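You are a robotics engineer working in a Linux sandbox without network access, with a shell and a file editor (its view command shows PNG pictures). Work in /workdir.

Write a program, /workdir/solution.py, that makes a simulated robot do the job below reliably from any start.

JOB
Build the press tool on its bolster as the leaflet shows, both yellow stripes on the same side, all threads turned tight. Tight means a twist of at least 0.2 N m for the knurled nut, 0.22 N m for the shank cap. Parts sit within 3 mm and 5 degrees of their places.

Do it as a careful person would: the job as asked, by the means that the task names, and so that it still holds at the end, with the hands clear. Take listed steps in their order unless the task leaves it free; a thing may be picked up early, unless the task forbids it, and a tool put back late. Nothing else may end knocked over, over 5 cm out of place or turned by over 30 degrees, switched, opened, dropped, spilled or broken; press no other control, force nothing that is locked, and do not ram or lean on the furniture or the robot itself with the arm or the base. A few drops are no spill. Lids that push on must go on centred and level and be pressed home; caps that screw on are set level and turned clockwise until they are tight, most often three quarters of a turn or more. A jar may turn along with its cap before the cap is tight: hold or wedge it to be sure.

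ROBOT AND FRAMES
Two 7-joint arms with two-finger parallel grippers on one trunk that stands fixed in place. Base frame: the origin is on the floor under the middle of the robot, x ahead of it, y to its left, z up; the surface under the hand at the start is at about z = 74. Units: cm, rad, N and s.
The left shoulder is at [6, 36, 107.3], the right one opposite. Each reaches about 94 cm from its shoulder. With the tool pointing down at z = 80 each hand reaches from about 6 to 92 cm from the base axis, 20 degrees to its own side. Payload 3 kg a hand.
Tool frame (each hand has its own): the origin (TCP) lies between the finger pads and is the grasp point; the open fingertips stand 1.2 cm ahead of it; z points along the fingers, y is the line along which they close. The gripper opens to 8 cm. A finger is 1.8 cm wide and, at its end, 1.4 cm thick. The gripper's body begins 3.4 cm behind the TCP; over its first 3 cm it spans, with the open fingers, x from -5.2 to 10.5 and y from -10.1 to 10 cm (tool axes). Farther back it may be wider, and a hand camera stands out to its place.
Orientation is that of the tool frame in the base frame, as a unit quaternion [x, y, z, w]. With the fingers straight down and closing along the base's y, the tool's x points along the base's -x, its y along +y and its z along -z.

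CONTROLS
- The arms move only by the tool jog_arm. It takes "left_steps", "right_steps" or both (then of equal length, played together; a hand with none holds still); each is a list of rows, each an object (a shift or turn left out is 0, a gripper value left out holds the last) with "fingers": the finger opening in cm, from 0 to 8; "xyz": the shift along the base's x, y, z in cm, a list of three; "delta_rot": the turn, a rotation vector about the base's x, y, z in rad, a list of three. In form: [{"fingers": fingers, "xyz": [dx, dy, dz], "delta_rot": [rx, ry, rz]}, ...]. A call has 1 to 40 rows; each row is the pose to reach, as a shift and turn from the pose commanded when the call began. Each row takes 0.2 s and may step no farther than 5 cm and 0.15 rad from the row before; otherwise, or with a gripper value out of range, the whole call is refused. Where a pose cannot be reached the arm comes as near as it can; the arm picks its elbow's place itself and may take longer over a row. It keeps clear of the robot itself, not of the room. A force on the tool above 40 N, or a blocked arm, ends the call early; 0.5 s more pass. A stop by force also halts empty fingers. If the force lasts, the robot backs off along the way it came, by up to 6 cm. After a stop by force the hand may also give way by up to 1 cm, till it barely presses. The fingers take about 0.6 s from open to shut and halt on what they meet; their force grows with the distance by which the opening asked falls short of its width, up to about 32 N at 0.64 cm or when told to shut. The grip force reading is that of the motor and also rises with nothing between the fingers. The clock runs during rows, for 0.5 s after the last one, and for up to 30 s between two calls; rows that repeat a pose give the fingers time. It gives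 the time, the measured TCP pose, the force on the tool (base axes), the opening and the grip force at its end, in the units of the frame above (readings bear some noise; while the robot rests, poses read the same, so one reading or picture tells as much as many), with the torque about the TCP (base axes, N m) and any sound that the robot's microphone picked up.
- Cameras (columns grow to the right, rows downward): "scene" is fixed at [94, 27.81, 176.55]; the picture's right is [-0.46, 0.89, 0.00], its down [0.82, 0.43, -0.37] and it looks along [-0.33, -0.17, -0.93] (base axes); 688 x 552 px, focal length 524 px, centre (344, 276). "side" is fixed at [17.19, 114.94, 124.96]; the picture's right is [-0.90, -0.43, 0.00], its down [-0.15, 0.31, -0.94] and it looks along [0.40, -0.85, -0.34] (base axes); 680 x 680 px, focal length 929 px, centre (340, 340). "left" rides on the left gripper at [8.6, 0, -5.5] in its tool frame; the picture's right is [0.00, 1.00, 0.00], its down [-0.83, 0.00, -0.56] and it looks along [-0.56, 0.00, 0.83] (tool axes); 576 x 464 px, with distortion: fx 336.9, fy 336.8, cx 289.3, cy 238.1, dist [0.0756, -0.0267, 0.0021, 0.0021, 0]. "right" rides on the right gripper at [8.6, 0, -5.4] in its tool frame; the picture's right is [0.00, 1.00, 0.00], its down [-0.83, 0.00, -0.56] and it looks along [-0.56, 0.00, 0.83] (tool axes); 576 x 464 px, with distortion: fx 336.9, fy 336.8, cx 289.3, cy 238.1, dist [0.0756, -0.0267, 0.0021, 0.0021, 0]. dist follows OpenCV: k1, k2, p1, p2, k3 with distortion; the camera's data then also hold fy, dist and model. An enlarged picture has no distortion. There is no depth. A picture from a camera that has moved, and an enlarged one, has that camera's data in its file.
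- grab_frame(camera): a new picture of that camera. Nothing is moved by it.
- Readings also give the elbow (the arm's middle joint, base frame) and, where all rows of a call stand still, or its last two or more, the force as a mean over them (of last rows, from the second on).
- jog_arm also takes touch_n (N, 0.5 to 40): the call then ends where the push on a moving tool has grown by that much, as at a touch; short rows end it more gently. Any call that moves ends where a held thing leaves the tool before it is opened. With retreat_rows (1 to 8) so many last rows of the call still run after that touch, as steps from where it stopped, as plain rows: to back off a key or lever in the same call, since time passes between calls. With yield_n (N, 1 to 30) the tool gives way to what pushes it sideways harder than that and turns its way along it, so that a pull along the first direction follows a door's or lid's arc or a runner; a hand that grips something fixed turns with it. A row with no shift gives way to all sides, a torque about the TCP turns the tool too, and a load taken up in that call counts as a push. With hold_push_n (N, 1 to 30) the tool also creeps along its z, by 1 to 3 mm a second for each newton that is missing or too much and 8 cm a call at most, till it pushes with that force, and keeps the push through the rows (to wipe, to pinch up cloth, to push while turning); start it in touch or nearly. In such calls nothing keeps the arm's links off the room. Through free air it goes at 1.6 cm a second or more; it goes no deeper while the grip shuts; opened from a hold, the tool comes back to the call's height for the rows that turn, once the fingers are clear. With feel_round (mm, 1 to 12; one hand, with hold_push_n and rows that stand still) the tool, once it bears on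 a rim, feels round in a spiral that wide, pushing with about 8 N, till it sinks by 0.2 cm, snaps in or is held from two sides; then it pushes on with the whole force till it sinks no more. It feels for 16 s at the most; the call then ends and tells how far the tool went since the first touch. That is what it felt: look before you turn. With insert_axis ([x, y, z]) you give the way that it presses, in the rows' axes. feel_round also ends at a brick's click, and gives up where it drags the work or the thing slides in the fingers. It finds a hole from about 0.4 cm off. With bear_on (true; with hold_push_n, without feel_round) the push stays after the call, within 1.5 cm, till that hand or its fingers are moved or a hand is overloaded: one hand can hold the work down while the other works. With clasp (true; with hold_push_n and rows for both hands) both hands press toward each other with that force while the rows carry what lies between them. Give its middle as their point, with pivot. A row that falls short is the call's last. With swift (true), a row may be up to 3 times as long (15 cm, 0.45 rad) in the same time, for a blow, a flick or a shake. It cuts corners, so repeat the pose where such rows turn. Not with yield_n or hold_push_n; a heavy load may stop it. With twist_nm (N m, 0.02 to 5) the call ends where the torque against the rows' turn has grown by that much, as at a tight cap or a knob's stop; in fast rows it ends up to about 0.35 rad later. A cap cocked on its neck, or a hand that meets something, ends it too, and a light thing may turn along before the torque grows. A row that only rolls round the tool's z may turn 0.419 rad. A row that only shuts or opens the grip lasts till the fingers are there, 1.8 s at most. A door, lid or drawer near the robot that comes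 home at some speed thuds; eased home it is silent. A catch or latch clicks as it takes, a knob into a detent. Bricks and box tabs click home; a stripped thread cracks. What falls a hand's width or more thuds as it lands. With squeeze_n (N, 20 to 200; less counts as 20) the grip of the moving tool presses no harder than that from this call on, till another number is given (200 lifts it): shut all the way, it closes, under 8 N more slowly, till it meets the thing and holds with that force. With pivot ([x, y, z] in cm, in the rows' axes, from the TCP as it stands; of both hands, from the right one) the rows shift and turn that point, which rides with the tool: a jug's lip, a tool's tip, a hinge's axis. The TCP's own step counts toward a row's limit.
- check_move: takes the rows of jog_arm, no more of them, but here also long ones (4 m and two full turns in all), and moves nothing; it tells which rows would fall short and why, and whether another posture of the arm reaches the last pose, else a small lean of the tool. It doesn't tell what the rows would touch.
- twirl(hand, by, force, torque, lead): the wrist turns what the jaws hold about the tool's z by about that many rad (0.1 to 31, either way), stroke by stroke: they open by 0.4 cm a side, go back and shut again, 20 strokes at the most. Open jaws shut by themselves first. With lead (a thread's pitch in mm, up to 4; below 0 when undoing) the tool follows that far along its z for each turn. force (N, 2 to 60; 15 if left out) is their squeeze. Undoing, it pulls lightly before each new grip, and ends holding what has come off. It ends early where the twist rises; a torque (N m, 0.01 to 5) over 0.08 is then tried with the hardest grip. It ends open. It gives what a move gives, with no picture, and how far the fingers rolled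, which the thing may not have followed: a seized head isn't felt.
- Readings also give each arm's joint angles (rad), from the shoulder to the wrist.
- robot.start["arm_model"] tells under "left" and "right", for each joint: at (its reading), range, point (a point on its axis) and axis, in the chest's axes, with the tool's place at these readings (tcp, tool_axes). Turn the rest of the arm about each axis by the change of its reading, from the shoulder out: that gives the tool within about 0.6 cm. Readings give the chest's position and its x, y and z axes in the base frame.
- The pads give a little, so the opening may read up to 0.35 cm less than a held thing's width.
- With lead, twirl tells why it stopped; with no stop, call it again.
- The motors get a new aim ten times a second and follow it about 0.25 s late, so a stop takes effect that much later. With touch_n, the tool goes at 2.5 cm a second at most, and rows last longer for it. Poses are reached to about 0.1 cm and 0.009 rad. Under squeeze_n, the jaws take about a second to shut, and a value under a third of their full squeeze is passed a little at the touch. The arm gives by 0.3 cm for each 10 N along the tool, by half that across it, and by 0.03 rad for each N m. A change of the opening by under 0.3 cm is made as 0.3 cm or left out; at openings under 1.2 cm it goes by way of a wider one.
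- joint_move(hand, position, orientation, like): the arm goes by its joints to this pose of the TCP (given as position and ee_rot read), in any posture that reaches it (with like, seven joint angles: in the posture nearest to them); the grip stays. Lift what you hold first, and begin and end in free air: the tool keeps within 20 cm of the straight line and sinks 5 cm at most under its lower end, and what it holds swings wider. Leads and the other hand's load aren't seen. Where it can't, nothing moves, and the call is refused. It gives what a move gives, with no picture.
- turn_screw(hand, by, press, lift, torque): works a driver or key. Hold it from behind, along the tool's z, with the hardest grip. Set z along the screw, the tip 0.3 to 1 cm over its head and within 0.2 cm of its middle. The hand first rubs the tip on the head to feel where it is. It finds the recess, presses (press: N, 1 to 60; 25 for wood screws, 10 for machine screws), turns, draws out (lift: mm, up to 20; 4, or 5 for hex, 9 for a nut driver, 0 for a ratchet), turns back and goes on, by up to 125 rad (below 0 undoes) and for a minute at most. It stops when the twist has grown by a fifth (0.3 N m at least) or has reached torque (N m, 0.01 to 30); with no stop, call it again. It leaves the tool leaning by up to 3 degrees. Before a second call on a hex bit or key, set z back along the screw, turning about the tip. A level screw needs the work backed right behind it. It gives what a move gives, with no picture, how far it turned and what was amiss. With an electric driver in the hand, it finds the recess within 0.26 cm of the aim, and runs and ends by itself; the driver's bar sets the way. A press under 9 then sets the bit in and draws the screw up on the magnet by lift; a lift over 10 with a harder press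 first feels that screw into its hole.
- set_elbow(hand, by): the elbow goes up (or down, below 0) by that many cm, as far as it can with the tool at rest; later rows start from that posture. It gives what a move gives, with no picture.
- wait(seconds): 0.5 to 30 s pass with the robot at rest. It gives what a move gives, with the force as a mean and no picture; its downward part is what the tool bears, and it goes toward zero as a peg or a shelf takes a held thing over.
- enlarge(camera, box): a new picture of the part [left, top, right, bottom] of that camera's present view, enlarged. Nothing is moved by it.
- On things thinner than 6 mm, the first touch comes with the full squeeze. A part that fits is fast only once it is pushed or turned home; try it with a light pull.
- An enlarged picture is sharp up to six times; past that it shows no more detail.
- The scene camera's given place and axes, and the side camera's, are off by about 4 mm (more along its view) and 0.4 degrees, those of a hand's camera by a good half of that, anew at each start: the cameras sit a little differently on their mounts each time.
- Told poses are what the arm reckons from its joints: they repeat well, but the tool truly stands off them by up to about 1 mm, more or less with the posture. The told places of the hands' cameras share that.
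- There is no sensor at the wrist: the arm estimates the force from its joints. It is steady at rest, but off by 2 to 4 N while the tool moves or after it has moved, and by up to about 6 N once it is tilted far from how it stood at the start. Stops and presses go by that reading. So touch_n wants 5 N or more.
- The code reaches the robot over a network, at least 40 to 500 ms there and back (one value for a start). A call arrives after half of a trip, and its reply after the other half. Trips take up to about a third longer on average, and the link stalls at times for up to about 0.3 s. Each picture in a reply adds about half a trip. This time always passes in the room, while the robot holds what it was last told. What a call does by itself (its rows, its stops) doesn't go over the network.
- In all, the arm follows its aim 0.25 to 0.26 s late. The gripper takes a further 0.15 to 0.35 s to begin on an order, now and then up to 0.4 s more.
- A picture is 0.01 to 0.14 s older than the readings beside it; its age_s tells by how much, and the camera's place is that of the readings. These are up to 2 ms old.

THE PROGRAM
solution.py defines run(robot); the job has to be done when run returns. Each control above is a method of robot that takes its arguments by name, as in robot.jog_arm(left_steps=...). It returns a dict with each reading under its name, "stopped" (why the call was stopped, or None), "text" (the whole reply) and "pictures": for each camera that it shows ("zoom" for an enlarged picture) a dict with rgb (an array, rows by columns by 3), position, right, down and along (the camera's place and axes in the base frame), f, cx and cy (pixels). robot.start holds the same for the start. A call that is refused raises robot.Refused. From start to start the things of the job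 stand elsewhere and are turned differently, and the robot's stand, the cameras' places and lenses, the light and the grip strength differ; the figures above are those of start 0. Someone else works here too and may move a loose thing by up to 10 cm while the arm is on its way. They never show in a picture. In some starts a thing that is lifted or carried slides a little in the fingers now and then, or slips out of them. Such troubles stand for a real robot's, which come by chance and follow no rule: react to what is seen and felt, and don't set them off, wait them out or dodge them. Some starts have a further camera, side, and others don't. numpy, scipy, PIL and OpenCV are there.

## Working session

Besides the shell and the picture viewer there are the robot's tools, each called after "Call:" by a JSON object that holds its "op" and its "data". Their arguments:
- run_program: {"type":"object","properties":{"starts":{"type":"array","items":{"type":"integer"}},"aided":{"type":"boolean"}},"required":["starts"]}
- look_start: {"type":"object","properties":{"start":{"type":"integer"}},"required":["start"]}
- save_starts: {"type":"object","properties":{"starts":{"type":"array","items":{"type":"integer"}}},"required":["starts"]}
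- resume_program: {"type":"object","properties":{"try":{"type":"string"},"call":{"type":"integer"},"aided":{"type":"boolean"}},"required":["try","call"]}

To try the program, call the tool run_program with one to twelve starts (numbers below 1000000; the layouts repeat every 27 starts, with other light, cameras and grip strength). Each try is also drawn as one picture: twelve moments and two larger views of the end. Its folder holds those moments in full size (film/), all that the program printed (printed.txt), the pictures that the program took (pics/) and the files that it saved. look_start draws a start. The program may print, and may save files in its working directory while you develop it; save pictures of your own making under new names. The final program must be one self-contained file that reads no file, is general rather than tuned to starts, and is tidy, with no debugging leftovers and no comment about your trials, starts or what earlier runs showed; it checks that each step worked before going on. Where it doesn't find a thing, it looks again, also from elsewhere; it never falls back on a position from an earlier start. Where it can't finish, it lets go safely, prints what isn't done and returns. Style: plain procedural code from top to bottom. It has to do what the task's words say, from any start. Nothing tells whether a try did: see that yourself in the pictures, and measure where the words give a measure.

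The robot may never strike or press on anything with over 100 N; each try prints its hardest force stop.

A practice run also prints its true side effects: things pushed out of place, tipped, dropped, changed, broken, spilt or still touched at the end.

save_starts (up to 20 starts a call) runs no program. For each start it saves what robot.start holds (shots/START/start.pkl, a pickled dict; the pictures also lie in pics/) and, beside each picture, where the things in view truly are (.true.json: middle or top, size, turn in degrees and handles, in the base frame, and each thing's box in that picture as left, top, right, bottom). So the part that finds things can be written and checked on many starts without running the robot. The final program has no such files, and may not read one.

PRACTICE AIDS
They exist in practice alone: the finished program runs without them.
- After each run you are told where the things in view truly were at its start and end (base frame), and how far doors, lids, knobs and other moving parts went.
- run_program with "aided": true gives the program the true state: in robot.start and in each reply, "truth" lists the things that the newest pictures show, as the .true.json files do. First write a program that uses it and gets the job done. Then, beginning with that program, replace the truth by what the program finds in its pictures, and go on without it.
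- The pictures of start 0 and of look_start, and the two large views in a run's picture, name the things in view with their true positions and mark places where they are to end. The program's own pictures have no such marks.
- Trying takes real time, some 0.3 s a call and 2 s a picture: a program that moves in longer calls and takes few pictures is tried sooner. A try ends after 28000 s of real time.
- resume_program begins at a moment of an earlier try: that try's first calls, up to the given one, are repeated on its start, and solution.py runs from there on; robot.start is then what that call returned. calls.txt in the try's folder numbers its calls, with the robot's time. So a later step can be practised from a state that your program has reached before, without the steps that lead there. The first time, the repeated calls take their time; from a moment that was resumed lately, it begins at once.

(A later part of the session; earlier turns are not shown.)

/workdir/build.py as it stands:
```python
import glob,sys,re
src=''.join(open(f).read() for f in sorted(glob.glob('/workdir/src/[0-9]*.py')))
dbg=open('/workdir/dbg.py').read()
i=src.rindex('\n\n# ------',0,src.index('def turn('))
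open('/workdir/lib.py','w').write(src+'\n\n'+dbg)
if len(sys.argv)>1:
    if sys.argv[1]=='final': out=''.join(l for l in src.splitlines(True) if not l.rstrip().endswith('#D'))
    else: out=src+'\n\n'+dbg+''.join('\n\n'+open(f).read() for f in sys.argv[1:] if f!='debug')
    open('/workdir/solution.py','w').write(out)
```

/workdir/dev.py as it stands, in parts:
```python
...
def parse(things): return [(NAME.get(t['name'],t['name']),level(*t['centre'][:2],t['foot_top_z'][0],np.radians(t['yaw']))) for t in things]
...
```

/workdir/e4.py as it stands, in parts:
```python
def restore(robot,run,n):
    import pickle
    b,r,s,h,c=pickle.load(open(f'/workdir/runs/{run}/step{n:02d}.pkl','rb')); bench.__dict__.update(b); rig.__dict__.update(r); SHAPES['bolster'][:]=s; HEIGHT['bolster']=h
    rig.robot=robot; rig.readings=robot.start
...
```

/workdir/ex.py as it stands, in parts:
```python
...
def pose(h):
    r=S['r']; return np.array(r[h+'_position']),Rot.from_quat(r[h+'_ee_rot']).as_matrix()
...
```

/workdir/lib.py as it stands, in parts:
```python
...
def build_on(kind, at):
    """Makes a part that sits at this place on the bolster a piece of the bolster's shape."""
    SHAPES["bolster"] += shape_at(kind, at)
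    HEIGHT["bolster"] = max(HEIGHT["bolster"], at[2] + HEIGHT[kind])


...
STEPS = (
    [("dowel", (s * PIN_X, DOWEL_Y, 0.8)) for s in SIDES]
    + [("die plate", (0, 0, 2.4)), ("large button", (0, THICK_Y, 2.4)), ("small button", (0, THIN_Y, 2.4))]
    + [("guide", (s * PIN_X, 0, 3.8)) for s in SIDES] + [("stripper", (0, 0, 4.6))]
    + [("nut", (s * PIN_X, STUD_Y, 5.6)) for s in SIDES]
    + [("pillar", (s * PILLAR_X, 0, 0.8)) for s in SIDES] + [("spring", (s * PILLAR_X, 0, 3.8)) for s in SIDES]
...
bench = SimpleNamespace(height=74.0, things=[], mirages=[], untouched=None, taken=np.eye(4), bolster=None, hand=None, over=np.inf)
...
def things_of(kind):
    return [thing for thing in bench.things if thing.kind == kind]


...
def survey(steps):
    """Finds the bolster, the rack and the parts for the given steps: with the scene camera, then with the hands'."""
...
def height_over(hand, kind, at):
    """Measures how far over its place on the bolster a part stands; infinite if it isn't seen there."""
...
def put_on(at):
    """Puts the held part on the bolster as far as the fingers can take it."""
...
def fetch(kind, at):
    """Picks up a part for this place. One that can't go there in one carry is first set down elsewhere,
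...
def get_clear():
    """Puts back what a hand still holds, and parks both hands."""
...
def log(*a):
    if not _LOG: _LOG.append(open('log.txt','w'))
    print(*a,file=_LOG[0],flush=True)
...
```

```bash
cd /workdir; cat src/3_arm.py src/4_look.py src/5_survey.py; cat dbg.py e4.py e7.py; cat p1.py | head -30
```

```text
# ---------------------------------------------------------------- the arms

HANDS = ("left", "right")
SIDE_OF = {"left": 1, "right": -1}
POINT_DOWN = np.diag([-1.0, 1.0, -1.0])
ROLL_MIDDLE = 0.785

rig = SimpleNamespace(robot=None, readings=None, shoulder={}, mount={}, correction={}, lens={}, load=None)


class Trouble(Exception):
    """A step did not work."""


def check(condition, trouble):
    if not condition:
        raise Trouble(trouble)


def order(control, **arguments):
    reply = getattr(rig.robot, control)(**arguments)
    _CALLS[0] += 1  #D
    if "left_position" in reply:
        rig.readings = reply
    return reply


def reading(hand, name):
    return np.array(rig.readings[f"{hand}_{name}"])


def tool_pose(hand):
    return frame(reading(hand, "position"), Rotation.from_quat(reading(hand, "ee_rot")).as_matrix())


def camera_pose(picture):
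    axes = np.c_[picture["right"], picture["down"], picture["along"]]
    return frame(picture["position"], Rotation.from_matrix(axes).as_matrix())


def set_up(robot):
    rig.robot, rig.readings = robot, robot.start
    for hand in HANDS:
        rig.shoulder[hand] = np.add(robot.start["chest position"], robot.start["arm_model"][hand]["point"][0])
        rig.lens[hand] = robot.start["pictures"][hand]
        rig.mount[hand] = inv(tool_pose(hand)) @ camera_pose(rig.lens[hand])
        rig.correction[hand] = np.eye(4)
    rig.lens["scene"] = robot.start["pictures"]["scene"]
    rig.correction["scene"] = np.eye(4)


def hand_pose(position, yaw, tilt=0.0):
    """A tool pose. The camera is on the side opposite to the yaw; tilt swings the fingers away from it."""
    return frame(position, turn((0, 0, yaw)) @ turn((0, -tilt, 0)) @ POINT_DOWN)


def bearing(hand, position):
    """The direction in which a place lies from the hand's shoulder."""
    return np.arctan2(position[1] - rig.shoulder[hand][1], position[0] - rig.shoulder[hand][0])


def lean_and_yaw(hand, pose):
    """Splits the tool's orientation into a lean and a yaw, counted the way the wrist can roll."""
    axis = np.cross((0, 0, -1), pose[:3, 2])
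    lean = axis / (norm(axis) + 1e-12) * np.arctan2(norm(axis), -pose[2, 2])
    middle = bearing(hand, pose[:3, 3]) - SIDE_OF[hand] * ROLL_MIDDLE
    return lean, middle + wrap(yaw_of(turn(-lean) @ pose[:3, :3] @ POINT_DOWN) - middle)


def path_between(hand, start, goal, stride):
    (lean_a, yaw_a), (lean_b, yaw_b) = lean_and_yaw(hand, start), lean_and_yaw(hand, goal)
    swing = np.hypot(norm(lean_b - lean_a), yaw_b - yaw_a)
    count = int(max(1, np.ceil(norm(goal[:3, 3] - start[:3, 3]) / stride), np.ceil(swing / 0.13)))
    return [frame(start[:3, 3] + share * (goal[:3, 3] - start[:3, 3]),
                  turn(lean_a + share * (lean_b - lean_a)) @ turn((0, 0, yaw_a + share * (yaw_b - yaw_a))) @ POINT_DOWN)
            for share in np.arange(1, count + 1) / count]


def move(hand, *goals, stride=4.0, fingers=None, **options):
    """Takes the tool through the goals in straight lines. Gives why it was stopped, or None."""
    path = [tool_pose(hand)]
    for goal in goals:
        path += path_between(hand, path[-1], goal, stride)
    start = path.pop(0)
    while path:
        rows = []
        while path and len(rows) < 40 and norm(turn_between(start, path[0])) < 2.9:
            pose = path.pop(0)
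            rows.append({"xyz": (pose[:3, 3] - start[:3, 3]).tolist(), "delta_rot": turn_between(start, pose).tolist()})
        if fingers is not None:
            rows[0]["fingers"] = float(fingers)
        stopped = jog(hand, rows, **options)
        if stopped or miss(hand, pose) > 1.5:
            return stopped or "the arm fell short"
        start = tool_pose(hand)
    return None


def go(hand, *goals, **options):
    """A move that must not be stopped."""
    stopped = move(hand, *goals, **options)
    check(not stopped, stopped)


def miss(hand, goal):
    """How far the tool is from the goal; a rad counts as 10 cm."""
    pose = tool_pose(hand)
    return max(norm(goal[:3, 3] - pose[:3, 3]), 10 * norm(turn_between(pose, goal)))


def jog(hand, rows, **options):
    return order("jog_arm", **{f"{hand}_steps": rows}, **options)["stopped"]


def set_fingers(hand, opening):
    jog(hand, [{"fingers": float(opening)}])


# ---------------------------------------------------------------- looking

FINGER_EDGES = np.array([
    [[0.889, 0.940, -0.500], [0.882, 0.943, 0.850]], [[0.887, 1.435, -0.499], [0.886, 1.422, 0.851]],
    [[0.758, 0.101, 1.054], [0.773, 1.251, 1.068]], [[-0.866, 0.080, -0.544], [-0.873, 0.680, -0.557]],
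    [[0.750, 0.800, -0.594], [-0.750, 0.798, -0.597]], [[-0.895, 0.849, -0.692], [-0.990, 1.388, -1.606]],
    [[0.920, 1.606, -0.691], [0.985, 2.282, -1.810]]])


def look(camera, point, radius):
    """An enlarged view of what lies within the radius of the point."""
    lens = rig.lens[camera]
    pose = camera_pose(lens) if camera == "scene" else tool_pose(camera) @ rig.mount[camera]
    local = carry(inv(pose @ rig.correction[camera]), point)
    size = np.array(lens["rgb"].shape[1::-1])
    matrix = np.array([[lens["f"], 0, lens["cx"]], [0, lens.get("fy", lens["f"]), lens["cy"]], [0, 0, 1]])
    middle = cv2.projectPoints(local[None], np.zeros(3), np.zeros(3), matrix, lens.get("dist", np.zeros(5)))[0].ravel()
    half = size * np.clip(lens["f"] * radius / max(local[2], 1) / size[1], 1 / 12, 1 / 2)
    middle = np.clip(middle, half, size - half)
    picture = order("enlarge", camera=camera, box=np.rint(np.r_[middle - half, middle + half]).astype(int).tolist())
    view = as_view(picture["pictures"]["zoom"], rig.correction[camera])
    if camera != "scene":
        view.tool = view.camera @ inv(rig.mount[camera] @ rig.correction[camera])
    return view


def calibrate(hand):
    """Finds how the hand's camera truly sits, from where it sees the fingers."""
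    sights = []
    for opening in (2.5, 8.0):
        set_fingers(hand, opening)
        order("wait", seconds=0.5)
        half = reading(hand, "gripper_width") / 2
        for side in SIDES:
            view = look(hand, carry(tool_pose(hand), (0.3, side * (half + 1), 0)), 2.2)
            sights.append((view, lines((FINGER_EDGES + (0, half, 0)) * (1, side, 1), 0.08)))
    tool = view.tool
    shifts = grid(span(0.96, 0.08), span(0.8, 0.08), span(0.96, 0.08)) @ tool[:3, :3].T
    scores = sum(score_shifts(view, edge_maps(view, 6), tool, edges, shifts) for view, edges in sights)
    fingers = shifted(tool, shifts[scores.argmax()])
    for reach in (0.08, 0.04):
        fingers, support = settle(sights, fingers, fingers @ inv(tool) @ view.camera, [1, 1, 1, 0.004, 0.004, 0.004], reach)
    rig.correction[hand] = inv(rig.mount[hand]) @ inv(fingers) @ view.camera
    return support


# ---------------------------------------------------------------- finding the things on the bench

BENCH_FROM, BENCH_TO, BENCH_EDGE = np.array([38.0, -78.0]), np.array([110.0, 78.0]), 44.0
LEAFLET_LEAN = frame(rotation=turn((0, -np.pi / 3, 0))) @ frame((29.7 / 2, 0, 0))
RACK_SLOTS = {"pillar": (-10, -5.5), "dowel": (-1.2, 2.4), "thin punch": (6,), "thick punch": (10,)}
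RACK_FLOOR = 0.8
LARGEST_FIRST = ("bolster", "punch plate", "rack", "stripper", "die plate", "cap", "spring", "pillar", "thick punch",
                 "guide", "nut", "large button", "dowel", "thin punch", "small button")

# What is known of the bench. mirages are things that the scene camera showed but a hand did not find; untouched is
# that camera's first picture; taken is the pose from which a part was last picked up; over tells how far over its
# place the present step's part stands, once it is on the bolster.
bench = SimpleNamespace(height=74.0, things=[], mirages=[], untouched=None, taken=np.eye(4), bolster=None, hand=None, over=np.inf)


def flat_edges(view, z, cell):
    """The view's edges laid onto the level plane at the height z, as the cosine and sine of twice their direction."""
    lens = np.array([[view.f, 0, view.centre[0]], [0, view.f, view.centre[1]], [0, 0, 1]])
    plane = lens @ view.camera[:3, :3].T @ np.c_[(0.1, 0, 0), (0, 0.1, 0), np.r_[BENCH_FROM, z] - view.camera[:3, 3]]
    size = np.rint((BENCH_TO - BENCH_FROM) / 0.1).astype(int)
    tones, free = (cv2.warpPerspective(image, plane, size, flags=cv2.INTER_LINEAR | cv2.WARP_INVERSE_MAP)
                   for image in (view.tones, view.free))
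    dx, dy = cv2.Sobel(tones, cv2.CV_32F, 1, 0) / 8, cv2.Sobel(tones, cv2.CV_32F, 0, 1) / 8
    field = np.dstack([(dx * dx - dy * dy).sum(2), (2 * dx * dy).sum(2)])
    power = norm(field, axis=2) + 1e-6
    field *= (strength_of(np.sqrt(power)) / power * cv2.erode(free, np.ones((5, 5))))[..., None]
    return cv2.resize(field, None, fx=0.1 / cell, fy=0.1 / cell, interpolation=cv2.INTER_AREA)


def rims_from_above(shape):
    """The points and directions of the shape's upper rims, by their height."""
    rims = {}
    for piece in shape:
        points, directions = rim(piece, 0, piece[7])
        open_above = depth_inside(shape, points + (0, 0, 0.15)) < -0.05
        if open_above.any():
            rims.setdefault(piece[7], []).append(np.c_[points, directions][open_above])
    return {z: np.vstack(found) for z, found in rims.items()}


def peaks(scores, count, apart):
    """The rows and columns of the highest scores that lie so far apart."""
    scores, found = scores.copy(), []
    for _ in range(count):
        found.append(np.unravel_index(scores.argmax(), scores.shape))
        cv2.circle(scores, (int(found[-1][1]), int(found[-1][0])), apart, -1e9, -1)
    return found


def likely_poses(view, kind, shape, count):
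    """The poses on the table at which the shape's upper rims best match the view's edges."""
    cell, rims = max(0.1, RADIUS[kind] / 45), rims_from_above(shape)
    half = int(RADIUS[kind] / cell) + 3
    fields = {z: flat_edges(view, bench.height + z, cell) for z in rims}
    best, best_yaw = -np.inf, 0.0
    for yaw in [0.0] if kind in ROUND else span(np.pi, 2.5 * cell / RADIUS[kind]):
        scores = 0
        for z, edges in rims.items():
            columns, rows = np.rint(carry(level(0, 0, 0, yaw), edges[:, :3])[:, :2] / cell).astype(int).T + half
            angle = 2 * (np.arctan2(edges[:, 4], edges[:, 3]) + yaw)
            template = np.zeros((2 * half + 1, 2 * half + 1, 2), np.float32)
            np.add.at(template, (rows, columns), -np.c_[np.cos(angle), np.sin(angle)])
            scores = scores + cv2.matchTemplate(fields[z], cv2.GaussianBlur(template, (0, 0), 0.7), cv2.TM_CCORR)
        best, best_yaw = np.maximum(best, scores), np.where(scores > best, yaw, best_yaw)
    best[:, :max(0, int((BENCH_EDGE - BENCH_FROM[0]) / cell) - half)] = -1e9
    return [level(*(BENCH_FROM + (np.array([column, row]) + half + 0.5) * cell - 0.05), bench.height, best_yaw[row, column])
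            for row, column in peaks(best, count, half)]


def fallen_poses(view, kind):
    """The poses in which a fallen part best matches the places where the scene shows edges that are new."""
    size = max(RADIUS[kind], HEIGHT[kind] / 2)
    untouched = SimpleNamespace(**{**vars(view), "tones": bench.untouched})
    now, before = (norm(flat_edges(picture, bench.height + 1, 0.1), axis=2) for picture in (view, untouched))
    new = cv2.GaussianBlur(np.maximum(now - cv2.dilate(before, np.ones((5, 5))) - 0.1, 0), (0, 0), 7 * size)
    poses = []
    for row, column in peaks(new, 3 * new.any(), int(20 * size)):
        spot = level(*(BENCH_FROM + 0.1 * np.array([column, row])), bench.height)
        close = look("scene", carry(spot, (0, 0, 1)), size + 2.5)
        fits = [fit_resting(kind, spot @ rest, close, 1.2 + size / 3, np.pi, shapes_near(spot), 1e-4) for rest in rests_of(kind)]
        pose = max(fits, key=lambda fit: fit[1])[0]
        note("fallen", kind, pose, spot, max(fit[1] for fit in fits), close)  #D
        # A plate's faces look alike, so it is taken to have turned as little as it can since it was picked up.
        ways = [pose] if kind in ROUND else [pose, flipped(kind, pose)]
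        poses.append(min(ways, key=lambda way: norm(turn_between(bench.taken, way))))
    return poses


def cover(view, thing):
    """Leaves a known thing out of further searches in the view."""
    for piece in SHAPES[thing.kind]:
        outline = np.vstack([rim(piece, 0.25, z)[0] for z in piece[6:8]])
        cv2.fillConvexPoly(view.free, cv2.convexHull(project(view, carry(thing.pose, outline)).astype(np.int32)), 0)


def note_down(view, kind, pose):
    bench.things.append(SimpleNamespace(kind=kind, pose=pose))
    cover(view, bench.things[-1])


def things_of(kind):
    return [thing for thing in bench.things if thing.kind == kind]


def shapes_near(pose):
    return [(SHAPES[thing.kind], thing.pose) for thing in bench.things if norm(thing.pose[:2, 3] - pose[:2, 3]) < 18]


def find_leaflet(view):
    edges = rim(SHAPES["leaflet"][0], 0, 0)
    tries = [(level(92, 0, bench.height, yaw) @ LEAFLET_LEAN, edges) for yaw in span(0.6, 0.03)]
    pose = search(view, tries, grid(span(16, 0.8), span(32, 0.8), [0]), 0.8)[0][1]
    pose, support = settle([(view, edges)], pose, frame(pose[:3, 3]), [1, 1, 0.1, 0.003, 0.003, 0.1], 0.6)
    log("   leaflet", pose[:3, 3], "%.2f" % support)  #D
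    if support > 0.35:
        note_down(view, "leaflet", pose)


def overview(camera):
    """All that the camera sees; the scene is put together from four enlarged pictures."""
    count = 2 if camera == "scene" else 1
    height, width = np.array(rig.lens[camera]["rgb"].shape[:2]) // count
    tiles = [[order("enlarge", camera=camera, box=[int(x), int(y), int(x + width), int(y + height)])["pictures"]["zoom"]
              for x in np.arange(count) * width] for y in np.arange(count) * height]
    rgb = np.vstack([np.hstack([tile["rgb"] for tile in row]) for row in tiles])
    view = as_view({**tiles[0][0], "rgb": rgb}, rig.correction[camera])
    view.free = np.pad(np.ones(view.size[::-1] - 6, np.uint8), 3)
    return view


def look_at(camera, kind, pose, margin):
    return look(camera, middle_of(kind, pose), min(12, max(RADIUS[kind], 0.4 * HEIGHT[kind])) + margin)


def confirm(camera, kind, pose):
    """Looks closely at a likely pose. Gives the true pose there, either way round, and its support."""
    view = look_at(camera, kind, pose, 1.0)
    turns = [0] if kind in ROUND or kind == "rack" or not is_upright(pose) else [0, np.pi]
    fits = [fit_resting(kind, pose @ level(0, 0, 0, yaw), view, 0.8, 0.08, shapes_near(pose), 1e-4) for yaw in turns]
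    log("   confirm", kind, pose[:2, 3].round(1), "" if is_upright(pose) else "fallen", ["%.2f" % fit[1] for fit in fits])  #D
    return max(fits, key=lambda fit: fit[1])


def find_things(camera, wanted, earlier=()):
    """Looks for the wanted kinds that aren't on the list of things yet: where the earlier things were,
    in the rack, all over the table, and at last fallen over."""
    view = overview(camera)
    if bench.untouched is None:
        bench.untouched = view.tones
    for thing in bench.things:
        cover(view, thing)
    if not things_of("leaflet"):
        find_leaflet(view)
    for source in ("earlier", "anywhere"):
        for kind in LARGEST_FIRST:
            slots = [rack.pose @ level(x, 0, RACK_FLOOR) for rack in things_of("rack") for x in RACK_SLOTS.get(kind, ())]
            pick_out(camera, view, kind, wanted, slots)
            lacking = wanted.count(kind) - len(things_of(kind))
            if source == "earlier":
                pick_out(camera, view, kind, wanted, [thing.pose for thing in earlier if thing.kind == kind])
            elif lacking > 0:
                pins = [piece for pin in RACK_SLOTS if pin in wanted and kind == "rack"
                        for x in RACK_SLOTS[pin] for piece in shape_at(pin, (x, 0, RACK_FLOOR))]
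                pick_out(camera, view, kind, wanted, likely_poses(view, kind, SHAPES[kind] + pins, lacking + 1))
    for kind in LARGEST_FIRST:
        if camera == "scene" and kind in GRIPS and len(things_of(kind)) < wanted.count(kind):
            pick_out(camera, view, kind, wanted, fallen_poses(view, kind))


def pick_out(camera, view, kind, wanted, poses):
    """Puts those of the poses on the list of things at which a wanted part truly stands."""
    if len(things_of(kind)) >= wanted.count(kind):
        return
    poses = [pose for pose in poses if in_picture(view, project(view, pose[:3, 3]))]
    mirages = [thing for thing in bench.mirages if thing.kind == kind and camera == "scene"]
    needed = 0.42 if kind == "rack" else 0.67 if kind in RACK_SLOTS else 0.6
    for pose, support in sorted((confirm(camera, kind, pose) for pose in poses), key=lambda fit: -fit[1]):
        known = any(norm(thing.pose[:2, 3] - pose[:2, 3]) < RADIUS[kind] and is_upright(thing.pose) == is_upright(pose)
                    for thing in things_of(kind) + mirages)
        if support > needed and not known and len(things_of(kind)) < wanted.count(kind):
            note_down(view, kind, pose)
# ---- dev hooks
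import time as _time
np.set_printoptions(precision=3,suppress=True,linewidth=200)
_N=[0]; _CALLS=[0]; _T0=_time.time()
_LOG=[]
def log(*a):
    if not _LOG: _LOG.append(open('log.txt','w'))
    print(*a,file=_LOG[0],flush=True)
def rep(h,tag=''):
    r=rig.readings; log(tag,h[0],'t',r['t'],'p',r[h+'_position'],'F',r[h+'_contact_force'],'Tz',r[h+'_ft_torque'][2],'w',r[h+'_gripper_width'],r[h+'_grasp_force'],'|',' '.join(l for l in r['text'].split('\n') if not l.startswith(('left','right','chest','t:')))[:260].replace('; the commanded pose now lies on the row\'s line, as far along as the tool got','').replace('the force on the tool changed by as much as was asked','TOUCH'))
def p6(T): return np.r_[T[:3,3],np.degrees(Rotation.from_matrix(T[:3,:3]).as_rotvec())].round(2)
def note(what,kind,pose,before,support,view,edges=None):
    _N[0]+=1; log('[%d] %s %s'%(_N[0],what,kind),np.r_[pose[:3,3],np.degrees(yaw_of(pose))].round(2),'d',np.r_[pose[:3,3]-before[:3,3],np.degrees(turn_between(before,pose))].round(2),'q %.2f'%support,'rt %.0f'%(_time.time()-_T0))
    im=view.rgb[:,:,::-1].copy()
    if edges is None: edges=visible_edges(SHAPES[kind],pose,view)
    if len(edges[0]):
        for u in project(view,carry(pose,edges[0])):
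            if np.abs(u).max()<3000: cv2.circle(im,tuple(int(v) for v in u*16),16,(0,0,255),-1,cv2.LINE_AA,4)
    cv2.imwrite('n%03d.jpg'%_N[0],im)
    import pickle; d={k:v for k,v in view.__dict__.items() if k not in ('rgb','tones')}; d['jpg']=cv2.imencode('.jpg',view.rgb,[1,97,cv2.IMWRITE_JPEG_SAMPLING_FACTOR,cv2.IMWRITE_JPEG_SAMPLING_FACTOR_444])[1]
    pickle.dump(dict(what=what,kind=kind,pose=pose,before=before,q=support,view=d,things=[(t.kind,t.pose) for t in bench.things],shape=list(SHAPES['bolster']),load=rig.load,readings={k:v for k,v in rig.readings.items() if k not in('pictures','truth')}),open('n%03d.pkl'%_N[0],'wb'))
def save_step(n):
    import pickle; pickle.dump((dict(bench.__dict__),{k:v for k,v in rig.__dict__.items() if k!='robot'},SHAPES['bolster'],HEIGHT['bolster'],_CALLS[0]),open('step%02d.pkl'%n,'wb'))
def restore(robot,run,n):
    import pickle
    b,r,s,h,c=pickle.load(open(f'/workdir/runs/{run}/step{n:02d}.pkl','rb')); bench.__dict__.update(b); rig.__dict__.update(r); SHAPES['bolster'][:]=s; HEIGHT['bolster']=h
    rig.robot=robot; rig.readings=robot.start
def show(h,tag=''):
    r=rig.readings; print(tag,r[h+'_position'],'q',r[h+'_joint angles'],'elbow',r[h+'_elbow'],r['stopped'] if 'stopped' in r else '', ' '.join(l for l in r.get('text','').split('\n') if not l.startswith(('left','right','chest','t:')))[:400])
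def run(robot):
    restore(robot,'042_start110',8)
    bench.things=[t for t in bench.things if not (t.kind=='nut' and t.pose[0,3]<70)]; build_on(*STEPS[8]); bench.hand='right'
    bench.bolster=things_of('bolster')[0]
    fetch(*STEPS[9]); put_on(STEPS[9][1]); print(height_over('right',*STEPS[9])); get_clear()
import re
def sub(f,a,b):
    s=open('src/'+f).read(); assert s.count(a)==1,(f,a,s.count(a)); open('src/'+f,'w').write(s.replace(a,b))
def subdef(f,name,new):
    s=open('src/'+f).read(); i=s.index('def '+name+'('); m=re.search(r'\n\n\n',s[i:]); j=i+m.start() if m else len(s.rstrip('\n'))
    open('src/'+f,'w').write(s[:i]+new.strip('\n')+s[j:])
```

```bash
cd /workdir; cat > e7.py <<'EOF'
def run(robot):
    restore(robot,'042_start110',8)
    bench.things=[t for t in bench.things if not (t.kind=='nut' and t.pose[0,3]<70)]; build_on(*STEPS[8]); bench.hand='right'
    bench.bolster=things_of('bolster')[0]
    for i in range(4):
        try:
            if i: get_clear(); survey(STEPS[9:])
            fetch(*STEPS[9]); put_on(STEPS[9][1]); print(height_over(bench.hand,*STEPS[9])); break
        except Trouble as t:
            print('trouble',t); log('!!!! TROUBLE',t)
    get_clear()
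EOF
python3 build.py e4.py e7.py; cat runs/044*/log.txt | cut -c1-220; (timeout 500 python3 t_plan.py 0 3 8 2>&1 | tail -70)
```

```text
   ways [np.float64(0.59), np.float64(0.73)]
[1] sight nut [ 83.65 -41.98  75.57 180.  ] d [ -0.08  -0.14   1.67   0.   180.    -0.  ] q 0.73 rt 5
   ways [np.float64(0.68), np.float64(0.53)]
[2] sight nut [  83.67  -41.92   75.59 -180.  ] d [0.02 0.06 0.03 0.   0.   0.  ] q 0.68 rt 18
== take nut right tilt 27 cost 8.1 fallen, put tilt 46
[3] sight nut [  83.62  -41.96   75.7  -180.  ] d [-0.04 -0.04  0.1  -0.    0.   -0.  ] q 0.60 rt 26
gripped nut 0.05 r t 742.5 p [83.59, -42.01, 75.6] F [1.1, 0.6, -0.6] Tz 0.15 w 2.41 25.9 | 
[4] held nut [ 68.63   3.68  79.41 -71.74] d [ 0.19  0.   -0.04 -0.03  3.17  0.23] q 0.60 rt 42
0 15s die plate:l0(5), DETOUR pillar l0(0), DETOUR pillar l0(0), guide:l-27(16)
3 11s dowel:l23(10), press dowel -6, DETOUR die plate l0(0), guide:l-23(7), DETOUR stripper r0(3), turn nut r12 1.7, pillar:l-31(8), spring:r18(7)
8 13s DETOUR die plate l0(3), small button:l23(7), DETOUR guide l-36(20)
```

Call:
{"op": "resume_program", "data": {"try": "042_start110", "call": 491, "aided": true}}

```text
start 110: the program ran to its end; ended at 861 s after 82 calls; force stops 0; side effects: none; picture: runs/045_start110/film.png
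truly, at the start (base frame, cm): die set bolster middle [54.3, 0.5, 77.5], turned 122.0 degrees; guide pillar middle [81.6, 32.4, 80.5], turned -88.0 degrees; dowel pin middle [81.9, 23.6, 77.1], turned -88.0 degrees; strip guide middle [67.2, 7.4, 74.4], turned 26.0 degrees; urethane spring middle [80.4, 0.7, 76.5], turned 62.0 degrees; guide pillar middle [81.8, 27.9, 80.5], turned -88.0 degrees; dowel pin middle [82.1, 20.0, 77.1], turned -88.0 degrees; strip guide middle [72.7, 37.7, 74.4], turned 33.0 degrees; urethane spring middle [50.2, -24.7, 76.5], turned -44.0 degrees; die plate middle [69.1, 16.7, 74.7], turned 109.0 degrees; stripper plate middle [59.1, -21.6, 74.5], turned 65.0 degrees; punch plate middle [78.1, -13.2, 75.4], turned -57.0 degrees; small die button middle [64.3, 38.6, 74.7], turned -28.0 degrees; thin punch middle [82.2, 16.5, 78.7], turned -88.0 degrees; large die button middle [81.7, 39.3, 74.7], turned -155.0 degrees; thick punch middle [82.4, 12.5, 78.7], turned -88.0 degrees
truly, at the end (base frame, cm): die set bolster middle [54.3, 0.4, 77.5], turned 121.0 degrees; guide pillar middle [81.6, 32.5, 80.5], turned -88.0 degrees; dowel pin middle [57.1, -1.0, 77.1], turned -102.0 degrees; urethane spring middle [80.4, 0.7, 76.5], turned 62.0 degrees; guide pillar middle [81.8, 28.0, 80.5], turned -88.0 degrees; dowel pin middle [54.2, 3.6, 77.1], turned 171.0 degrees; strip guide middle [52.9, 2.7, 78.2], turned 122.0 degrees; urethane spring middle [50.2, -24.7, 76.5], turned -44.0 degrees; die plate middle [54.3, 0.4, 77.1], turned 122.0 degrees; stripper plate middle [54.3, 0.4, 79.1], turned 122.0 degrees; punch plate middle [78.1, -13.2, 75.4], turned -57.0 degrees; thin punch middle [82.2, 16.5, 78.7], turned -88.0 degrees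; thick punch middle [82.4, 12.5, 78.7], turned -88.0 degrees; knurled nut middle [55.2, -2.2, 80.4], turned -121.0 degrees; knurled nut middle [52.4, 2.4, 81.2], turned -155.0 degrees; shank cap middle [78.9, -32.8, 76.7], turned 53.0 degrees
0.724426550938702
```

```bash
cd /workdir; cat runs/045*/log.txt | cut -c1-220
```

```text
   ways [np.float64(0.59), np.float64(0.75)]
[1] sight nut [ 83.65 -41.98  75.57 180.  ] d [ -0.08  -0.14   1.67   0.   180.    -0.  ] q 0.75 rt 6
   ways [np.float64(0.68), np.float64(0.55)]
[2] sight nut [  83.66  -41.95   75.6  -180.  ] d [0.02 0.04 0.02 0.   0.   0.  ] q 0.68 rt 20
== take nut right tilt 27 cost 8.1 fallen, put tilt 46
[3] sight nut [  83.63  -41.94   75.68 -180.  ] d [-0.03  0.01  0.08 -0.   -0.    0.  ] q 0.62 rt 29
gripped nut 0.08 r t 742.8 p [83.63, -41.99, 75.48] F [1.3, 0.0, 0.2] Tz 0.14 w 2.41 25.8 | 
[4] held nut [ 68.4    3.67  79.36 -78.8 ] d [ 0.04  0.   -0.02  0.09 -3.81 -0.07] q 0.51 rt 47
   line up [ 0.063 -0.006  0.063 -0.006]
   line up [ 0.103 -0.014  0.103 -0.014]
   line up [-0.117 -0.016 -0.117 -0.016]
   line up [0.053 0.016 0.053 0.016]
down r t 758.1 p [68.56, 3.62, 75.58] F [2.1, 0.3, 2.3] Tz 0.16 w 2.41 26.3 | 
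   push [68.56  3.62 75.58] [0.4 1.  0.9] short 0.10
   push [68.55  3.63 75.58] [-0.3 -0.3  3.6] short 0.10
   push [68.55  3.63 75.58] [0.7 0.3 7.1] short 0.10
   ways [np.float64(0.63), np.float64(0.5)]
[5] sight nut [ 67.94   3.63  75.17 -14.77] d [-0.06 -0.37  0.03  0.    0.   14.7 ] q 0.63 rt 79
== take nut left tilt 23 cost 6.8 fallen, put tilt 39
[6] sight nut [ 67.9    3.55  75.12 -14.76] d [-0.03 -0.08 -0.05  0.    0.    0.02] q 0.72 rt 88
gripped nut 0.09 l t 800.9 p [68.75, 3.67, 75.4] F [1.9, 0.4, 0.8] Tz -0.06 w 2.4 26.2 | 
[7] held nut [ 70.08  14.13  76.84 -99.59] d [ 0.01  0.01 -0.05  2.39 -0.16 -0.17] q 0.67 rt 105
   line up [-0.088  0.01  -0.088  0.01 ]
   line up [ 0.02  -0.023  0.02  -0.023]
down l t 813.3 p [70.03, 14.29, 75.5] F [1.9, -0.8, -1.6] Tz 0.2 w 2.4 26.1 | 
   push [70.03 14.29 75.5 ] [ 1.  -0.4 -1.6] short -0.05
   ways [np.float64(0.77), np.float64(0.36)]
[8] sight nut [  69.74   13.78   73.88 -100.  ] d [-0.26 -0.22 -0.02  0.    0.   -0.  ] q 0.77 rt 116
== take nut left tilt 0 cost 0.0 
[9] sight nut [  69.7    13.76   73.91 -100.  ] d [-0.03 -0.03  0.03 -0.   -0.    0.  ] q 0.74 rt 121
gripped nut 0.07 l t 830.9 p [69.74, 13.81, 75.53] F [1.4, -0.6, 0.7] Tz -0.01 w 2.41 26.2 | 
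[10] sight bolster [ 54.25   0.53  73.99 121.59] d [ 0.05  0.03  0.03  0.    0.   -0.07] q 0.70 rt 133
[11] held nut [  52.32    2.42   83.08 -118.59] d [ 0.02  0.01  0.09  0.2  -0.41 -0.01] q 0.70 rt 135
   line up [-0.02   0.053 -0.02   0.053]
   line up [-0.022  0.069 -0.022  0.069]
   line up [ 0.032 -0.091  0.032 -0.091]
   line up [0.08  0.033 0.08  0.033]
down l t 844.0 p [52.3, 2.54, 81.9] F [1.7, -0.5, 0.8] Tz 0.07 w 2.41 25.5 | stopped in row 4 (left hand): TOUCH
   push [52.3   2.54 81.9 ] [-0.1 -0.1  1.1] short 0.71
   push [52.3   2.54 81.9 ] [-0.6  0.2  3.1] short 0.71
   push [52.3   2.54 81.9 ] [-1.4  0.9  5.7] short 0.71
   push [52.3   2.54 81.9 ] [-0.4  0.4  8.8] short 0.71
   over the seat 0.71
[12] sight bolster [ 54.23   0.54  73.96 121.51] d [-0.01  0.01 -0.02  0.    0.   -0.08] q 0.70 rt 170
[13] seated nut [ 52.31   2.53  80.29 121.52] d [-0.   -0.    0.72  0.27 -0.15  0.  ] q 0.79 rt 171
```

```bash
cd /workdir; sed -i '/log("   ways"/d' src/7_handle.py; python3 build.py debug; python3 -c "import ast;ast.parse(open('solution.py').read())"; cp -r src src_bak4
```

```text
(no output)
```

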